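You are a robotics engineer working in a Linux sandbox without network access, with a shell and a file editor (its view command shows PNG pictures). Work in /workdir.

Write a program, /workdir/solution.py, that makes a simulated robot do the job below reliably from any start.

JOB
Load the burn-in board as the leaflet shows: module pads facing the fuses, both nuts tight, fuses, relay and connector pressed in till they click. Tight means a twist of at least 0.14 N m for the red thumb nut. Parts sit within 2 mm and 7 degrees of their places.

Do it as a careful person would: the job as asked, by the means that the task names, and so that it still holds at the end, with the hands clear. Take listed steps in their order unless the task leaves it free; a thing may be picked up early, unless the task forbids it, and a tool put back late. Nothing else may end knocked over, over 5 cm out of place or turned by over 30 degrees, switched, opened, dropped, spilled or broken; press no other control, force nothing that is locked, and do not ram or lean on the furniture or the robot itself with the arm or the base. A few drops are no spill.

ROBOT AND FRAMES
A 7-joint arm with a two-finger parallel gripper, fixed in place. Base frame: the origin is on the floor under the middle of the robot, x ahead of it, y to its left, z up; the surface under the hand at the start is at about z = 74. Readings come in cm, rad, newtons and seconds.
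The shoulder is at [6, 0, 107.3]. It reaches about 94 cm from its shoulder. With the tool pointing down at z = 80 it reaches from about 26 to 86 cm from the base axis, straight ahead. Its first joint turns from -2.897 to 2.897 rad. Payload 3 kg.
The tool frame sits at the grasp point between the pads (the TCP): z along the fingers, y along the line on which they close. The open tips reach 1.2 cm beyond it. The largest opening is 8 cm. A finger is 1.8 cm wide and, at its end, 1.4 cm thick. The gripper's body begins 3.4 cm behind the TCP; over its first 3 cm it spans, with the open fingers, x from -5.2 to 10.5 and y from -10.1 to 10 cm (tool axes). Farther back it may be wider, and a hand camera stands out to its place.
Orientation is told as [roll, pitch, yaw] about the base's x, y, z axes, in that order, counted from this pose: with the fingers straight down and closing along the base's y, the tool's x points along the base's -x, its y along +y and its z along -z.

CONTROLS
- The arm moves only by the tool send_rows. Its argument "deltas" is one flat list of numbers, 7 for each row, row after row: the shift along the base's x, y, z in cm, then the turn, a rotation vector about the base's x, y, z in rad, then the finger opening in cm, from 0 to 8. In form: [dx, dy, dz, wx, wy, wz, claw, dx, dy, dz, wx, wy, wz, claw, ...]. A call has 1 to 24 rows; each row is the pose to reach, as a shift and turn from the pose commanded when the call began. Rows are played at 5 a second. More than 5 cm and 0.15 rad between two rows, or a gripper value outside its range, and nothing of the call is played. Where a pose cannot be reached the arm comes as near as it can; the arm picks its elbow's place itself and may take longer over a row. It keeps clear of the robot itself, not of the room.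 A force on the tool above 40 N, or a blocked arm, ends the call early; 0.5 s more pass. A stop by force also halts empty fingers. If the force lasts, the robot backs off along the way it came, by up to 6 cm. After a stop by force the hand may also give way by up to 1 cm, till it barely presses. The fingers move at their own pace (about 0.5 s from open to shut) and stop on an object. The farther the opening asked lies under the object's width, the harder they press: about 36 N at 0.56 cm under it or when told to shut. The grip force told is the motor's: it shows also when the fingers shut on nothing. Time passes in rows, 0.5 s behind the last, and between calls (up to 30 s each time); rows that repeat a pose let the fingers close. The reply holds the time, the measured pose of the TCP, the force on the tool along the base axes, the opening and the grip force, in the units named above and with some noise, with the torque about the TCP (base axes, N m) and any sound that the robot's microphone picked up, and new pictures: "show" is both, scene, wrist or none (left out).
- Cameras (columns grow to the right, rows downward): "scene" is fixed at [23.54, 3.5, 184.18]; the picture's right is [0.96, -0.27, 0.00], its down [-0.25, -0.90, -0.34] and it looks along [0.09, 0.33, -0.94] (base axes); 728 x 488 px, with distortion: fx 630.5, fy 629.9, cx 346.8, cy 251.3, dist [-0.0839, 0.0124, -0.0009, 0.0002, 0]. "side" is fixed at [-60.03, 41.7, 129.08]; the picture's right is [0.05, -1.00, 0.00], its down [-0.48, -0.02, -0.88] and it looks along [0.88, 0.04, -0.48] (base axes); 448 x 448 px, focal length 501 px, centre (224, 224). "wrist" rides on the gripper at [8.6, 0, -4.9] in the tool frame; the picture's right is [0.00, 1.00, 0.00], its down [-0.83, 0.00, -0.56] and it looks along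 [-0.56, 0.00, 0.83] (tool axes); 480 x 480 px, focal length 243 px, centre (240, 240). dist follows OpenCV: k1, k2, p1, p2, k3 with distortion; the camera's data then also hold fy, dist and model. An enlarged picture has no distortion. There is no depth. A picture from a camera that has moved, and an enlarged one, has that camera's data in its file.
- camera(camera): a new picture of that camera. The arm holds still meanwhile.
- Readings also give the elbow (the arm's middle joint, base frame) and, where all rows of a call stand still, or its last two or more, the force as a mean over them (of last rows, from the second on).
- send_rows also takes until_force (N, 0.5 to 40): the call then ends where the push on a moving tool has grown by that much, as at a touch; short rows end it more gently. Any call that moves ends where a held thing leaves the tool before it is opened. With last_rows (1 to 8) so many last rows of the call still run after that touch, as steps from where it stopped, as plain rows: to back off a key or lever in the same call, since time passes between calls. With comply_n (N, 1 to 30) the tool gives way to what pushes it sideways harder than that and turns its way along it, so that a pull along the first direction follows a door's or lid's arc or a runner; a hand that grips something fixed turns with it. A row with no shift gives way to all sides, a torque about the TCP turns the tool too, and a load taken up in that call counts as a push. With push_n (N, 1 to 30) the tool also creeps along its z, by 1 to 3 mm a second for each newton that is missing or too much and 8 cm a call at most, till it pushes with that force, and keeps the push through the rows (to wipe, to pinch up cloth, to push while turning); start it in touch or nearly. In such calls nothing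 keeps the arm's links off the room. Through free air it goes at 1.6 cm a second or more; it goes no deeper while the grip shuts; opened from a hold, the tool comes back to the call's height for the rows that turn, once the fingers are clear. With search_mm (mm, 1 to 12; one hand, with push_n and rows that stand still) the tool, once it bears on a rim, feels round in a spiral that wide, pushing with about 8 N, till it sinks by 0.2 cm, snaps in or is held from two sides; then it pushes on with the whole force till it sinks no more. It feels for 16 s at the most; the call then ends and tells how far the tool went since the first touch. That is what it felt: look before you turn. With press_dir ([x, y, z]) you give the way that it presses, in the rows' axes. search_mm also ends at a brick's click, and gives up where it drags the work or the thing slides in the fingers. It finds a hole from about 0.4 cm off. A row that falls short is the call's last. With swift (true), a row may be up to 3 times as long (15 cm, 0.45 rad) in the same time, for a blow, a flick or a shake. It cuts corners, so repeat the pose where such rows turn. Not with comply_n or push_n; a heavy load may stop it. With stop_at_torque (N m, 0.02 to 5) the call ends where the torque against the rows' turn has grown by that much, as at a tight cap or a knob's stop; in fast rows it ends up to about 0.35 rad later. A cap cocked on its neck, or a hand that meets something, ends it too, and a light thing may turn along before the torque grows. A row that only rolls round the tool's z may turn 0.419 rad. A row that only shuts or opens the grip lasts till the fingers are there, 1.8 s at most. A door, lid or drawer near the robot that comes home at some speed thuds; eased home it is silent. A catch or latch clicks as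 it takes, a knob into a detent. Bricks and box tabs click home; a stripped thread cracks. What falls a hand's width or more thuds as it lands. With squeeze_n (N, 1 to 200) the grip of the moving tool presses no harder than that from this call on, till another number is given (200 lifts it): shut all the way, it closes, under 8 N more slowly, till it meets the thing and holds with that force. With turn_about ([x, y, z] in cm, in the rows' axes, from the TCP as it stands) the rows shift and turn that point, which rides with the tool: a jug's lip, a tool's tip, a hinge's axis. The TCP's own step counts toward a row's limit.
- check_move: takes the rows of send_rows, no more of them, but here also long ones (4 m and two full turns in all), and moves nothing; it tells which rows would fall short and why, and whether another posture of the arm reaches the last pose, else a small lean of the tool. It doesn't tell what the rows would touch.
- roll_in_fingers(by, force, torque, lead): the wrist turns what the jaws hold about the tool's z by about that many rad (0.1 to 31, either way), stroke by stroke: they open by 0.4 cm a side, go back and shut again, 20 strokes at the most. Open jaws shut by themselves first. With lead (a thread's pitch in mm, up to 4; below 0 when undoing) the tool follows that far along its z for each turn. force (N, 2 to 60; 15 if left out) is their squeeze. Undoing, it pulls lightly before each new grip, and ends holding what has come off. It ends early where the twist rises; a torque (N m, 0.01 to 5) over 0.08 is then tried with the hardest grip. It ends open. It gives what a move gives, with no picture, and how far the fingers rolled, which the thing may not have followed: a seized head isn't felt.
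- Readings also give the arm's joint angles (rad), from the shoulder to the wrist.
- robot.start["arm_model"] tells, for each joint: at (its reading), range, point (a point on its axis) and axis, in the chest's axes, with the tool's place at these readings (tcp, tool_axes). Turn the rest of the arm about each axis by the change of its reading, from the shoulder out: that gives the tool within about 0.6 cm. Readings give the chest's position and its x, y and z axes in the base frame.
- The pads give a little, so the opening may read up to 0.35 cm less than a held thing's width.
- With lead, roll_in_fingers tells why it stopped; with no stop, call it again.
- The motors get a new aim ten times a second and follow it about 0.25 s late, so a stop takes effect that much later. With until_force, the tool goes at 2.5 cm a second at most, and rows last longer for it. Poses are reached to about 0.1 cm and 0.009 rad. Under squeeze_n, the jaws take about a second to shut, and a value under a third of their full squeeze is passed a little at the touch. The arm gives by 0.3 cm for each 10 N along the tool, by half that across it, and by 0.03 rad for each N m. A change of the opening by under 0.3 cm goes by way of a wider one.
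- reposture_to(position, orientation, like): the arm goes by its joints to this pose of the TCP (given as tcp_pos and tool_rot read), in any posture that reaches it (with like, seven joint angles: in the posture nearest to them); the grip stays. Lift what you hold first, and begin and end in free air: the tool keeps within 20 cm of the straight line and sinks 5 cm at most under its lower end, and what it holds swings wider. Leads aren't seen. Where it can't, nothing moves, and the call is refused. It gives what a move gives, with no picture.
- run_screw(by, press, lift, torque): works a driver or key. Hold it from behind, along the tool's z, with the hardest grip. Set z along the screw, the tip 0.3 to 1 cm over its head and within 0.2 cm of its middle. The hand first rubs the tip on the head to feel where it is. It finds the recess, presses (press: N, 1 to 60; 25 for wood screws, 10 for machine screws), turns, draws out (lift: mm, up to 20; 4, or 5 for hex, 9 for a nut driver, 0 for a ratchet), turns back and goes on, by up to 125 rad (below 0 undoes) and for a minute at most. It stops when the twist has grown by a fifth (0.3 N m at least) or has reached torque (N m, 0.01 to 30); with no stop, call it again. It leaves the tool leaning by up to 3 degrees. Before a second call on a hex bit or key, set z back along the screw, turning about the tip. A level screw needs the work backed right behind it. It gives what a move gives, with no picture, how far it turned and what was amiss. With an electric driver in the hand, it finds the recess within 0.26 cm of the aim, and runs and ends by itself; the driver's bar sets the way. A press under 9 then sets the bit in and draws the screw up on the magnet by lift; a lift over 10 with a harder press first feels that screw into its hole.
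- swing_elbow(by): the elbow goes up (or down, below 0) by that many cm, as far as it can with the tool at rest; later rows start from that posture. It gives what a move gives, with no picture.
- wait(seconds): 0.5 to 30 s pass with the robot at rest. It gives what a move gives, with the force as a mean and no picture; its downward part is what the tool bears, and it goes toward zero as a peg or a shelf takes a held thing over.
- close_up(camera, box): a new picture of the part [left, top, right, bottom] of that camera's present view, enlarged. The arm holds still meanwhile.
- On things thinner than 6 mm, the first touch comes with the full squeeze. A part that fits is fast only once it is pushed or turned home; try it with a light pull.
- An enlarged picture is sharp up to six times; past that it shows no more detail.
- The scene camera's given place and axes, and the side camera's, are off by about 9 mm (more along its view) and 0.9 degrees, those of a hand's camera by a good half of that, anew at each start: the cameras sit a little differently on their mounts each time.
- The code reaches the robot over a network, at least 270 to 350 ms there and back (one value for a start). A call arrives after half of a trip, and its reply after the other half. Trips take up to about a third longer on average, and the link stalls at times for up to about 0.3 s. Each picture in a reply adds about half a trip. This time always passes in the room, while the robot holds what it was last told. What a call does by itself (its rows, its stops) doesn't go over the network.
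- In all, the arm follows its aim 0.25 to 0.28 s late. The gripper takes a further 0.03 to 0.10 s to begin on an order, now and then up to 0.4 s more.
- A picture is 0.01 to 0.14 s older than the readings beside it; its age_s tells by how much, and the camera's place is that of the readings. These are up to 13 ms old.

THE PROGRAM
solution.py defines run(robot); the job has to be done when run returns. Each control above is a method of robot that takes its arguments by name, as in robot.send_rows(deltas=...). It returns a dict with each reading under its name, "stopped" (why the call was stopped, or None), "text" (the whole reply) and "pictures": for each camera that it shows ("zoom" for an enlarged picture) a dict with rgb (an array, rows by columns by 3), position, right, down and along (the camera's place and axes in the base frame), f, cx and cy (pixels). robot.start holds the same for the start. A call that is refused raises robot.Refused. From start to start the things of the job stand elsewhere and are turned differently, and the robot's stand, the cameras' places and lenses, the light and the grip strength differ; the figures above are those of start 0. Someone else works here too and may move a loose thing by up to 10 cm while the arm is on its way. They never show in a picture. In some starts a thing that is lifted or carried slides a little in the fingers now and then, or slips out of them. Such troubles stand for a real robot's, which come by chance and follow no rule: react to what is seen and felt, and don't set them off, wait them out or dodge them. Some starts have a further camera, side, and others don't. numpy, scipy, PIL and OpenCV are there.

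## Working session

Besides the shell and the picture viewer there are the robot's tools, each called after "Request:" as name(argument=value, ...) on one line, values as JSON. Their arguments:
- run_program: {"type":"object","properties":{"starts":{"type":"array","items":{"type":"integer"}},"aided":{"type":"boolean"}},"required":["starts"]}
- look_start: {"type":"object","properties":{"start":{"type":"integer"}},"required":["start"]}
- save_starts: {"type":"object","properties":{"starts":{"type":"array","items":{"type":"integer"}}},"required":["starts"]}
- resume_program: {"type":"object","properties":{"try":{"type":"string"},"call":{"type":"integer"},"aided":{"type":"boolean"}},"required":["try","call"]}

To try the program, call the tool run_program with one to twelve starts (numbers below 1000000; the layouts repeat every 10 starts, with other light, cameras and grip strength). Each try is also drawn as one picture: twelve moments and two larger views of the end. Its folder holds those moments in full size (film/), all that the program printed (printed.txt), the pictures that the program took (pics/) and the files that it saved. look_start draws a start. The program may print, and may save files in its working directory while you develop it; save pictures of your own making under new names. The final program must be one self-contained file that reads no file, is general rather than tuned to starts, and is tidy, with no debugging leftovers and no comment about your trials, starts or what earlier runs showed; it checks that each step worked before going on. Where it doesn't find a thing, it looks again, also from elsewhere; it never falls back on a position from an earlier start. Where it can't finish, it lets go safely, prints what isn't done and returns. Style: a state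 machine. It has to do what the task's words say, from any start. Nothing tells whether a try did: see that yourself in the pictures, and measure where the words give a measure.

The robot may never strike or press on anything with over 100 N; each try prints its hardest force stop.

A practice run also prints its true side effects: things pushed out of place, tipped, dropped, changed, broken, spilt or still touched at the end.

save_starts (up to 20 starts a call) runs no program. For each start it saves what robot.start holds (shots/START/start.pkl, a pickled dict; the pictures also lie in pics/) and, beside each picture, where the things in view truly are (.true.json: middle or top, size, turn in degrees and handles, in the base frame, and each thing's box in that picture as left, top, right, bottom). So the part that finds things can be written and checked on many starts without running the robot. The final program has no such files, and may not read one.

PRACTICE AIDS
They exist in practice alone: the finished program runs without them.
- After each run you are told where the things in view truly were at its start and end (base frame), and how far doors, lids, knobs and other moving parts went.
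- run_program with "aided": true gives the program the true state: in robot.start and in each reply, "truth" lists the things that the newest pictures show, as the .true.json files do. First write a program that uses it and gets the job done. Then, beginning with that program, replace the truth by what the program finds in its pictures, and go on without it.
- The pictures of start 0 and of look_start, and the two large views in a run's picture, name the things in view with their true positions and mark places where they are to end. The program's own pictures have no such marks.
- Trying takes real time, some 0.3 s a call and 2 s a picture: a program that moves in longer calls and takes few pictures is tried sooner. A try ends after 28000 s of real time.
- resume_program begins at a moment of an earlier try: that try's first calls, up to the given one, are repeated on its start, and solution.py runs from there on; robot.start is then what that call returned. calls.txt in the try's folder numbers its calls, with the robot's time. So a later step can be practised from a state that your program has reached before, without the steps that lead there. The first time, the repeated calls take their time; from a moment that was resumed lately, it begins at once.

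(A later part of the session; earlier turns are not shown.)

Request:
run_program(starts=[120,121,122,123,124,125,126,127,618,129])

```text
start 120: the program ran to its end; ended at 1620 s after 928 calls; force stops 0; side effects: none; picture: runs/047_start120/film.png
truly, at the start (base frame, cm): camera module middle [-0.7, 50.8, 75.3], turned -158.0 degrees; lens hood middle [20.2, 34.3, 74.9], turned -172.0 degrees; camera module middle [25.2, 73.0, 75.3], turned 90.0 degrees; lens hood middle [26.8, 29.6, 74.9], turned 61.0 degrees; camera module middle [23.3, 62.5, 75.8], turned -45.0 degrees; lens hood middle [4.3, 57.1, 75.4], turned 162.0 degrees; camera module middle [15.9, 77.6, 75.3], turned 144.0 degrees; lens hood middle [11.6, 37.1, 74.9], turned 1.0 degrees; camera module middle [4.3, 47.3, 75.3], turned 174.0 degrees; lens hood middle [-5.2, 57.4, 74.9], turned -19.0 degrees; camera module middle [13.0, 55.0, 75.8], turned -174.0 degrees; lens hood middle [29.1, 24.3, 74.9], turned -103.0 degrees; hold-down plate middle [56.6, 27.2, 76.5], turned -45.0 degrees; red thumb nut middle [40.2, 51.3, 74.7], turned 122.0 degrees; red thumb nut middle [44.5, 13.0, 75.2], turned -146.0 degrees; purple blade fuse middle [57.7, 12.9, 74.8], turned -38.0 degrees
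truly, at the end (base frame, cm): camera module middle [31.1, 51.5, 77.0], turned -45.0 degrees; lens hood middle [31.4, 51.2, 78.3], turned 157.0 degrees; camera module middle [31.8, 43.5, 77.0], turned -45.0 degrees; lens hood middle [32.0, 43.3, 78.3], turned 31.0 degrees; camera module middle [39.8, 42.7, 77.0], turned -45.0 degrees; lens hood middle [36.4, 38.8, 78.3], turned 111.0 degrees; camera module middle [36.2, 39.0, 77.0], turned -45.0 degrees; lens hood middle [35.6, 46.9, 78.3], turned -29.0 degrees; camera module middle [27.4, 47.9, 77.0], turned -45.0 degrees; lens hood middle [27.7, 47.7, 78.3], turned 10.0 degrees; camera module middle [35.4, 47.1, 77.0], turned -45.0 degrees; lens hood middle [40.0, 42.5, 78.3], turned -73.0 degrees; hold-down plate middle [34.0, 45.1, 80.3], turned 135.0 degrees; red thumb nut middle [41.6, 37.3, 80.4], turned -169.0 degrees; red thumb nut middle [26.4, 52.7, 80.4], turned 79.0 degrees; purple blade fuse middle [21.1, 46.1, 76.6], turned -45.0 degrees
real 1989 sim 1619.8 calls 927 pics 174 done 24

start 121: the program ran to its end; ended at 1366 s after 788 calls; force stops 0; side effects: none; picture: runs/047_start121/film.png
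truly, at the start (base frame, cm): camera module middle [65.8, 45.2, 75.3], turned -92.0 degrees; lens hood middle [50.6, 50.6, 74.9], turned 160.0 degrees; camera module middle [36.8, 28.9, 75.8], turned -109.0 degrees; lens hood middle [34.7, 20.9, 74.9], turned -111.0 degrees; camera module middle [30.7, 32.5, 75.3], turned -165.0 degrees; lens hood middle [38.7, 49.8, 74.9], turned -163.0 degrees; camera module middle [44.2, 48.3, 75.3], turned 150.0 degrees; lens hood middle [65.2, 32.3, 74.9], turned -98.0 degrees; camera module middle [60.5, 45.6, 75.3], turned 104.0 degrees; lens hood middle [29.2, 13.0, 74.9], turned -179.0 degrees; camera module middle [46.2, 40.4, 75.8], turned 163.0 degrees; lens hood middle [34.1, 16.9, 74.9], turned -146.0 degrees; hold-down plate middle [58.2, -28.0, 76.5], turned -48.0 degrees; red thumb nut middle [33.3, 4.8, 74.7], turned -13.0 degrees; red thumb nut middle [38.9, -37.3, 74.7], turned 27.0 degrees; purple blade fuse middle [44.6, -37.0, 74.3], turned -94.0 degrees
truly, at the end (base frame, cm): camera module middle [48.3, 14.6, 77.0], turned -90.0 degrees; lens hood middle [48.3, 14.2, 78.3], turned -171.0 degrees; camera module middle [53.4, 2.2, 77.0], turned -90.0 degrees; lens hood middle [53.3, 8.0, 78.4], turned -156.0 degrees; camera module middle [53.4, 14.6, 77.0], turned -90.0 degrees; lens hood middle [48.2, 7.9, 78.3], turned 167.0 degrees; camera module middle [48.2, 2.2, 77.0], turned -90.0 degrees; lens hood middle [53.3, 1.8, 78.4], turned -69.0 degrees; camera module middle [53.3, 8.3, 77.0], turned -90.0 degrees; lens hood middle [48.2, 1.8, 78.3], turned 59.0 degrees; camera module middle [48.1, 8.3, 77.0], turned -90.0 degrees; lens hood middle [53.4, 14.2, 78.4], turned -116.0 degrees; hold-down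 plate middle [50.8, 7.9, 80.3], turned 90.0 degrees; red thumb nut middle [50.8, 18.7, 80.4], turned -36.0 degrees; red thumb nut middle [50.7, -2.9, 80.4], turned 62.0 degrees; purple blade fuse middle [42.4, 17.8, 76.6], turned -90.0 degrees
real 1687 sim 1365.8 calls 788 pics 154 done 24

start 122: the program ran to its end; ended at 737 s after 432 calls; force stops 0; side effects: bi hood5 is still touched; picture: runs/047_start122/film.png
truly, at the start (base frame, cm): camera module middle [-1.3, 67.1, 75.3], turned -78.0 degrees; lens hood middle [4.9, 45.0, 74.9], turned 165.0 degrees; camera module middle [20.2, 82.0, 75.3], turned -113.0 degrees; lens hood middle [20.5, 36.4, 74.9], turned 5.0 degrees; camera module middle [18.1, 55.7, 75.8], turned -21.0 degrees; lens hood middle [0.1, 50.4, 74.9], turned 50.0 degrees; camera module middle [-8.1, 62.8, 75.3], turned 44.0 degrees; lens hood middle [17.6, 38.8, 74.9], turned -157.0 degrees; camera module middle [14.1, 51.8, 75.8], turned -121.0 degrees; lens hood middle [3.4, 71.6, 74.9], turned 89.0 degrees; camera module middle [23.9, 75.1, 75.3], turned 152.0 degrees; lens hood middle [8.9, 41.4, 74.9], turned -117.0 degrees; hold-down plate middle [56.6, 27.2, 76.5], turned -45.0 degrees; red thumb nut middle [31.3, 21.2, 74.7], turned 110.0 degrees; red thumb nut middle [49.3, 7.4, 75.2], turned 87.0 degrees; purple blade fuse middle [41.3, 15.6, 74.8], turned -21.0 degrees
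truly, at the end (base frame, cm): camera module middle [39.7, 42.8, 77.0], turned -45.0 degrees; lens hood middle [4.9, 45.0, 74.9], turned 163.0 degrees; camera module middle [31.7, 43.5, 77.0], turned -45.0 degrees; lens hood middle [20.6, 36.4, 74.9], turned 4.0 degrees; camera module middle [30.9, 51.6, 77.0], turned -45.0 degrees; lens hood middle [31.1, 51.4, 78.4], turned -10.0 degrees; camera module middle [27.3, 47.9, 77.0], turned -45.0 degrees; lens hood middle [17.6, 38.9, 74.9], turned -157.0 degrees; camera module middle [36.0, 39.2, 77.0], turned -45.0 degrees; lens hood middle [35.6, 47.1, 78.4], turned 73.0 degrees; camera module middle [35.4, 47.3, 77.0], turned -45.0 degrees; lens hood middle [35.5, 47.0, 80.1], turned -146.0 degrees; hold-down plate middle [56.6, 27.2, 76.5], turned -45.0 degrees; red thumb nut middle [31.3, 21.2, 74.7], turned 110.0 degrees; red thumb nut middle [49.3, 7.4, 75.2], turned 87.0 degrees; purple blade fuse middle [41.3, 15.6, 74.8], turned -21.0 degrees
real 777 sim 737.2 calls 432 pics 122 done 7

start 123: the program ran to its end; ended at 2037 s after 1090 calls; force stops 0; side effects: none; picture: runs/047_start123/film.png
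truly, at the start (base frame, cm): camera module middle [78.7, 5.9, 75.3], turned 63.0 degrees; lens hood middle [59.1, -4.5, 75.4], turned -13.0 degrees; camera module middle [63.6, -8.8, 75.8], turned 86.0 degrees; lens hood middle [52.1, -0.2, 74.9], turned -16.0 degrees; camera module middle [72.1, 13.0, 75.3], turned 140.0 degrees; lens hood middle [58.6, 9.4, 74.9], turned -87.0 degrees; camera module middle [45.0, -6.1, 75.3], turned 144.0 degrees; lens hood middle [81.5, -1.5, 74.9], turned 3.0 degrees; camera module middle [86.4, -11.5, 75.3], turned -85.0 degrees; lens hood middle [39.0, -11.7, 74.9], turned 65.0 degrees; camera module middle [41.9, -15.3, 75.3], turned -132.0 degrees; lens hood middle [68.4, -24.1, 74.7], turned -37.0 degrees; hold-down plate middle [25.8, -58.6, 76.0], turned -31.0 degrees; red thumb nut middle [38.5, -50.4, 75.2], turned -144.0 degrees; red thumb nut middle [34.2, -23.5, 74.7], turned -89.0 degrees; purple blade fuse middle [36.5, -19.6, 74.3], turned -37.0 degrees
truly, at the end (base frame, cm): camera module middle [54.9, -20.2, 77.0], turned -135.0 degrees; lens hood middle [50.3, -24.8, 78.3], turned -29.0 degrees; camera module middle [49.8, -32.5, 77.0], turned -135.0 degrees; lens hood middle [54.6, -20.5, 78.3], turned 16.0 degrees; camera module middle [54.2, -28.1, 77.0], turned -135.0 degrees; lens hood middle [54.0, -28.3, 78.4], turned -116.0 degrees; camera module middle [46.2, -28.9, 77.0], turned -135.0 degrees; lens hood middle [49.5, -32.8, 78.4], turned 3.0 degrees; camera module middle [50.5, -24.5, 77.0], turned -135.0 degrees; lens hood middle [58.4, -24.1, 78.4], turned 27.0 degrees; camera module middle [58.6, -23.9, 77.0], turned -135.0 degrees; lens hood middle [45.9, -29.1, 78.3], turned -79.0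 degrees; hold-down plate middle [52.2, -26.7, 80.3], turned 45.0 degrees; red thumb nut middle [44.5, -34.3, 80.4], turned 79.0 degrees; red thumb nut middle [59.7, -19.0, 80.4], turned -132.0 degrees; purple blade fuse middle [53.1, -13.7, 76.6], turned -135.0 degrees
real 2382 sim 2036.7 calls 1090 pics 227 done 24

start 124: the program ran to its end; ended at 1611 s after 939 calls; force stops 0; side effects: none; picture: runs/047_start124/film.png
truly, at the start (base frame, cm): camera module middle [46.4, 41.2, 75.8], turned 87.0 degrees; lens hood middle [34.5, 22.6, 74.9], turned -172.0 degrees; camera module middle [37.2, 32.5, 75.8], turned 74.0 degrees; lens hood middle [45.8, 53.4, 74.9], turned -140.0 degrees; camera module middle [33.9, 17.8, 75.3], turned 95.0 degrees; lens hood middle [43.4, 46.7, 75.4], turned -166.0 degrees; camera module middle [31.5, 43.2, 75.3], turned 74.0 degrees; lens hood middle [32.0, 38.3, 74.9], turned 117.0 degrees; camera module middle [66.4, 48.3, 75.3], turned -152.0 degrees; lens hood middle [40.1, 42.2, 75.4], turned -117.0 degrees; camera module middle [64.2, 41.7, 75.3], turned -146.0 degrees; lens hood middle [33.9, 7.1, 74.9], turned -74.0 degrees; hold-down plate middle [60.5, -17.1, 76.1], turned -165.0 degrees; red thumb nut middle [49.9, -36.2, 74.7], turned 105.0 degrees; red thumb nut middle [32.0, 2.4, 74.7], turned -179.0 degrees; purple blade fuse middle [45.2, -25.1, 74.8], turned 36.0 degrees
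truly, at the end (base frame, cm): camera module middle [53.4, 7.2, 77.0], turned -89.0 degrees; lens hood middle [53.3, 13.1, 78.3], turned -172.0 degrees; camera module middle [48.3, 7.2, 77.0], turned -89.0 degrees; lens hood middle [48.2, 13.1, 78.3], turned -139.0 degrees; camera module middle [53.3, 13.4, 77.0], turned -89.0 degrees; lens hood middle [53.4, 6.8, 78.3], turned 166.0 degrees; camera module middle [48.2, 13.5, 77.0], turned -89.0 degrees; lens hood middle [48.1, 19.3, 78.4], turned 148.0 degrees; camera module middle [53.3, 19.6, 77.0], turned -89.0 degrees; lens hood middle [53.2, 19.3, 78.3], turned -177.0 degrees; camera module middle [48.1, 19.7, 77.0], turned -89.0 degrees; lens hood middle [48.4, 6.8, 78.3], turned -86.0 degrees; hold-down plate middle [50.8, 13.1, 80.3], turned -89.0 degrees; red thumb nut middle [51.0, 2.3, 80.4], turned -93.0 degrees; red thumb nut middle [50.7, 23.9, 80.4], turned 96.0 degrees; purple blade fuse middle [42.3, 22.7, 76.6], turned -89.0 degrees
real 2074 sim 1610.7 calls 939 pics 166 done 24

start 125: the program ran to its end; ended at 844 s after 501 calls; force stops 0; side effects: bi hood0 is still touched; picture: runs/047_start125/film.png
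truly, at the start (base frame, cm): camera module middle [16.2, 51.7, 75.3], turned -6.0 degrees; lens hood middle [33.4, 73.0, 74.9], turned -131.0 degrees; camera module middle [-4.4, 72.0, 75.3], turned -96.0 degrees; lens hood middle [6.2, 71.8, 75.4], turned 149.0 degrees; camera module middle [25.5, 74.5, 75.8], turned -45.0 degrees; lens hood middle [24.5, 47.5, 74.9], turned 80.0 degrees; camera module middle [1.1, 81.7, 75.3], turned 1.0 degrees; lens hood middle [21.5, 43.3, 74.9], turned 15.0 degrees; camera module middle [-1.4, 63.4, 75.3], turned 33.0 degrees; lens hood middle [6.9, 59.5, 74.9], turned 105.0 degrees; camera module middle [28.5, 84.0, 75.3], turned 19.0 degrees; lens hood middle [12.6, 72.8, 75.4], turned 134.0 degrees; hold-down plate middle [66.3, 33.2, 76.5], turned 111.0 degrees; red thumb nut middle [62.8, 15.5, 74.7], turned -103.0 degrees; red thumb nut middle [47.3, 23.7, 75.2], turned -78.0 degrees; purple blade fuse middle [46.7, 17.7, 74.3], turned 149.0 degrees
truly, at the end (base frame, cm): camera module middle [35.2, 54.1, 77.0], turned -45.0 degrees; lens hood middle [31.1, 58.2, 80.1], turned -102.0 degrees; camera module middle [38.9, 57.9, 77.0], turned -45.0 degrees; lens hood middle [39.1, 57.6, 78.4], turned -127.0 degrees; camera module middle [43.2, 53.5, 77.0], turned -45.0 degrees; lens hood middle [43.5, 53.3, 78.4], turned 48.0 degrees; camera module middle [30.8, 58.6, 77.0], turned -45.0 degrees; lens hood middle [21.2, 43.4, 74.9], turned 13.0 degrees; camera module middle [34.6, 62.2, 77.0], turned -45.0 degrees; lens hood middle [31.1, 58.4, 78.4], turned 135.0 degrees; camera module middle [39.6, 49.7, 77.0], turned -45.0 degrees; lens hood middle [34.9, 62.0, 78.4], turned -75.0 degrees; hold-down plate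 middle [66.3, 33.2, 76.5], turned 111.0 degrees; red thumb nut middle [62.8, 15.5, 74.7], turned -103.0 degrees; red thumb nut middle [47.3, 23.7, 75.2], turned -78.0 degrees; purple blade fuse middle [46.7, 17.7, 74.3], turned 149.0 degrees
real 891 sim 843.7 calls 501 pics 165 done 9

start 126: the program ran to its end; ended at 1672 s after 987 calls; force stops 0; side effects: none; picture: runs/047_start126/film.png
truly, at the start (base frame, cm): camera module middle [60.7, 49.3, 75.8], turned -90.0 degrees; lens hood middle [63.0, 54.8, 74.9], turned 51.0 degrees; camera module middle [51.1, 47.4, 75.8], turned 155.0 degrees; lens hood middle [69.4, 54.8, 74.9], turned 60.0 degrees; camera module middle [39.2, 28.2, 75.3], turned -75.0 degrees; lens hood middle [41.9, 47.3, 75.4], turned -93.0 degrees; camera module middle [68.8, 47.5, 75.3], turned 59.0 degrees; lens hood middle [60.3, 43.2, 75.4], turned 5.0 degrees; camera module middle [52.4, 58.3, 75.3], turned 119.0 degrees; lens hood middle [36.2, 20.2, 74.9], turned -51.0 degrees; camera module middle [65.0, 16.2, 75.3], turned 103.0 degrees; lens hood middle [39.4, 23.9, 74.9], turned -5.0 degrees; hold-down plate middle [50.9, -31.6, 76.2], turned -2.0 degrees; red thumb nut middle [40.5, 5.8, 74.7], turned 70.0 degrees; red thumb nut middle [41.6, -17.2, 75.2], turned 87.0 degrees; purple blade fuse middle [53.8, -19.3, 74.8], turned -128.0 degrees
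truly, at the end (base frame, cm): camera module middle [53.2, 24.5, 77.0], turned -91.0 degrees; camera module middle [58.3, 18.3, 77.0], turned -90.0 degrees; lens hood middle [53.1, 18.1, 78.3], turned 60.0 degrees; camera module middle [58.3, 24.5, 77.0], turned -91.0 degrees; lens hood middle [58.3, 24.2, 78.3], turned 115.0 degrees; camera module middle [53.1, 12.1, 77.0], turned -91.0 degrees; lens hood middle [53.1, 24.1, 78.3], turned 34.0 degrees; camera module middle [58.2, 12.1, 77.0], turned -91.0 degrees; lens hood middle [53.1, 11.7, 78.3], turned 138.0 degrees; camera module middle [53.1, 18.4, 77.0], turned -91.0 degrees; lens hood middle [58.3, 17.9, 78.3], turned -6.0 degrees; hold-down plate middle [55.7, 17.9, 80.3], turned 90.0 degrees; red thumb nut middle [55.6, 7.1, 80.4], turned -77.0 degrees; red thumb nut middle [55.8, 28.7, 80.4], turned -66.0 degrees; purple blade fuse middle [47.4, 27.9, 76.6], turned -91.0 degrees; orange blade fuse middle [47.4, 23.9, 76.6], turned -90.0 degrees
real 2081 sim 1672.0 calls 987 pics 172 done 24

start 127: the program ran to its end; ended at 357 s after 215 calls; force stops 0; side effects: none; picture: runs/047_start127/film.png
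truly, at the start (base frame, cm): camera module middle [48.2, 58.6, 75.3], turned 136.0 degrees; lens hood middle [38.8, 59.0, 74.9], turned 58.0 degrees; camera module middle [35.4, 49.6, 75.3], turned -123.0 degrees; lens hood middle [35.2, 33.8, 74.9], turned 116.0 degrees; camera module middle [34.8, 17.6, 75.3], turned 84.0 degrees; lens hood middle [65.9, 44.8, 74.9], turned -175.0 degrees; camera module middle [44.7, 39.3, 75.8], turned -180.0 degrees; lens hood middle [37.7, 23.2, 74.9], turned 167.0 degrees; camera module middle [55.4, 59.9, 75.3], turned -59.0 degrees; lens hood middle [41.2, 15.6, 74.9], turned -61.0 degrees; camera module middle [51.4, 36.8, 75.8], turned -5.0 degrees; lens hood middle [37.7, 9.6, 74.9], turned -57.0 degrees; hold-down plate middle [59.4, -16.7, 76.5], turned -87.0 degrees; red thumb nut middle [36.1, 3.1, 74.7], turned -66.0 degrees; red thumb nut middle [42.0, -25.5, 74.7], turned -40.0 degrees; purple blade fuse middle [53.1, 0.0, 74.8], turned -50.0 degrees
truly, at the end (base frame, cm): camera module middle [47.0, -30.0, 75.3], turned 118.0 degrees; lens hood middle [38.8, 59.0, 74.9], turned 58.0 degrees; camera module middle [58.5, 18.4, 77.0], turned -90.0 degrees; lens hood middle [35.2, 33.8, 74.9], turned 116.0 degrees; camera module middle [58.5, 24.7, 77.0], turned -90.0 degrees; lens hood middle [65.9, 44.8, 74.9], turned -175.0 degrees; camera module middle [53.3, 18.3, 77.0], turned -90.0 degrees; lens hood middle [37.7, 23.2, 74.9], turned 167.0 degrees; camera module middle [58.5, 12.2, 77.0], turned -90.0 degrees; lens hood middle [41.2, 15.6, 74.9], turned -61.0 degrees; camera module middle [53.2, 24.5, 77.0], turned -90.0 degrees; lens hood middle [37.7, 9.6, 74.9], turned -57.0 degrees; hold-down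 plate middle [59.4, -16.7, 76.5], turned -87.0 degrees; red thumb nut middle [36.1, 3.1, 74.7], turned -66.0 degrees; red thumb nut middle [42.0, -25.5, 74.7], turned -40.0 degrees; purple blade fuse middle [53.1, 0.0, 74.8], turned -50.0 degrees
real 390 sim 356.4 calls 215 pics 47 done 5

start 618: the program ran to its end; ended at 1106 s after 667 calls; force stops 0; side effects: none; picture: runs/047_start618/film.png
truly, at the start (base frame, cm): camera module middle [30.8, 72.3, 75.3], turned -130.0 degrees; lens hood middle [26.5, 61.2, 75.5], turned -153.0 degrees; camera module middle [13.8, 44.6, 75.8], turned -177.0 degrees; lens hood middle [30.1, 21.2, 74.9], turned -5.0 degrees; camera module middle [54.1, 38.1, 75.3], turned -46.0 degrees; lens hood middle [14.0, 33.2, 74.9], turned 34.0 degrees; camera module middle [8.2, 64.4, 75.3], turned 50.0 degrees; lens hood middle [14.9, 37.7, 74.9], turned 149.0 degrees; camera module middle [20.3, 71.1, 75.3], turned 28.0 degrees; lens hood middle [17.8, 35.9, 74.9], turned 65.0 degrees; camera module middle [21.7, 30.1, 75.3], turned -109.0 degrees; lens hood middle [7.2, 43.7, 74.9], turned -38.0 degrees; hold-down plate middle [71.5, 21.5, 76.0], turned 56.0 degrees; red thumb nut middle [54.4, 19.8, 75.2], turned -13.0 degrees; red thumb nut middle [43.5, 6.5, 74.7], turned -33.0 degrees; purple blade fuse middle [33.6, 17.2, 74.3], turned 73.0 degrees
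truly, at the end (base frame, cm): camera module middle [34.4, 40.8, 77.0], turned -45.0 degrees; lens hood middle [34.7, 40.6, 78.3], turned 150.0 degrees; camera module middle [46.8, 35.8, 77.0], turned -45.0 degrees; lens hood middle [43.5, 31.9, 78.4], turned -14.0 degrees; camera module middle [38.8, 36.5, 77.0], turned -46.0 degrees; lens hood middle [42.6, 39.9, 78.3], turned 34.0 degrees; camera module middle [42.4, 40.1, 77.0], turned -45.0 degrees; lens hood middle [39.0, 36.3, 78.3], turned 152.0 degrees; camera module middle [43.2, 32.1, 77.0], turned -45.0 degrees; lens hood middle [38.4, 44.3, 78.3], turned 5.0 degrees; camera module middle [38.2, 44.6, 77.0], turned -45.0 degrees; lens hood middle [47.0, 35.5, 78.3], turned -66.0 degrees; hold-down plate middle [40.9, 38.1, 80.3], turned 135.0 degrees; red thumb nut middle [33.3, 45.7, 80.5], turned 19.0 degrees; red thumb nut middle [48.5, 30.4, 80.4], turned -120.0 degrees; purple blade fuse middle [33.6, 17.2, 74.3], turned 73.0 degrees
not done: nut 2
not done: running nut 2 down
real 1357 sim 1106.1 calls 661 pics 130 done 15

start 129: the program ran to its end; ended at 1701 s after 958 calls; force stops 2, the hardest at 40 N; side effects: none; picture: runs/047_start129/film.png
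truly, at the start (base frame, cm): camera module middle [60.3, 11.8, 75.8], turned -117.0 degrees; lens hood middle [63.5, 20.5, 74.9], turned 121.0 degrees; camera module middle [70.1, -1.6, 75.8], turned -135.0 degrees; lens hood middle [61.3, 23.1, 74.9], turned 23.0 degrees; camera module middle [70.9, 24.5, 75.3], turned 131.0 degrees; lens hood middle [88.8, -8.1, 74.9], turned 44.0 degrees; camera module middle [46.5, 12.9, 75.3], turned -177.0 degrees; lens hood middle [76.8, -4.9, 74.9], turned -75.0 degrees; camera module middle [37.5, -5.2, 75.3], turned -50.0 degrees; lens hood middle [79.6, 4.2, 74.9], turned 126.0 degrees; camera module middle [54.5, 18.5, 75.3], turned -54.0 degrees; lens hood middle [59.9, 3.6, 75.4], turned 131.0 degrees; hold-down plate middle [28.9, -46.1, 76.5], turned -126.0 degrees; red thumb nut middle [11.1, -32.5, 75.2], turned 132.0 degrees; red thumb nut middle [10.6, -43.3, 74.7], turned 119.0 degrees; purple blade fuse middle [24.1, -23.1, 74.8], turned -126.0 degrees
truly, at the end (base frame, cm): camera module middle [51.7, -9.9, 77.0], turned -136.0 degrees; lens hood middle [47.0, -14.5, 78.4], turned 60.0 degrees; camera module middle [47.3, -14.2, 77.0], turned -135.0 degrees; lens hood middle [51.5, -10.1, 78.4], turned 53.0 degrees; camera module middle [46.6, -22.2, 77.0], turned -135.0 degrees; camera module middle [55.3, -13.5, 77.0], turned -136.0 degrees; lens hood middle [55.1, -13.7, 78.3], turned -136.0 degrees; camera module middle [42.9, -18.5, 77.0], turned -135.0 degrees; lens hood middle [42.7, -18.7, 78.3], turned -51.0 degrees; camera module middle [50.9, -17.9, 77.0], turned -135.0 degrees; lens hood middle [46.3, -22.5, 78.3], turned 129.0 degrees; hold-down plate middle [48.9, -16.3, 80.3], turned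 -135.0 degrees; red thumb nut middle [56.5, -8.7, 80.5], turned -127.0 degrees; red thumb nut middle [41.2, -23.9, 80.4], turned -34.0 degrees; purple blade fuse middle [50.0, -3.4, 76.6], turned -135.0 degrees; orange blade fuse middle [47.1, -6.3, 76.6], turned -135.0 degrees
real 2067 sim 1700.6 calls 958 pics 179 done 24
```

```bash
cd /workdir; ls runs | tail -12; cat dev/c.sh; cat dev/s.sh; wc -l src/*
```

```text
046_start108
046_start109
047_start120
047_start121
047_start122
047_start123
047_start124
047_start125
047_start126
047_start127
047_start129
047_start618
#!/bin/bash
# c.sh RUN FROM TO [width]
sed -n "/$2/,/$3/p" /workdir/runs/$1*/log.txt | grep -v " pic [0-9]*$" | sed "s/{'push_n': \([0-9]*\), 'press_dir': \[[^]]*\]/P\1/; s/\[0.0, 0.0, 0.0\]//; s/, /,/g; s/stopped in row//; s/{'until_force': \([0-9]*\)}/u\1/; s/{'position.*'like'/like/; s/  */ /g" | cut -c1-${4:-160}
#!/bin/bash
# s.sh RUN : summary
grep -E "^== (choose|recover|survey|look_|put_back|lay_down|work_loose|finish|follow|press_on)|SETBACK|REFUSED|Traceback|Error|missing|^   move|heard|swing_elbow|reposture|passed|out of reach" /workdir/runs/$1*/log.txt | sed "s/{'push_n': \([0-9]*\), 'press_dir': \[[^]]*\]/P\1/; s/\[0.0, 0.0, 0.0\]//; s/, /,/g; s/{'position.*'like'/like/; s/  */ /g; s/ tool \[.*//; s/ mount.*//" | cut -c1-${2:-150}
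   206 src/10_geometry.py
   246 src/20_models.py
   355 src/30_vision.py
   285 src/35_world.py
   219 src/40_arm.py
   260 src/45_plan.py
   645 src/50_job.py
  2216 total
```

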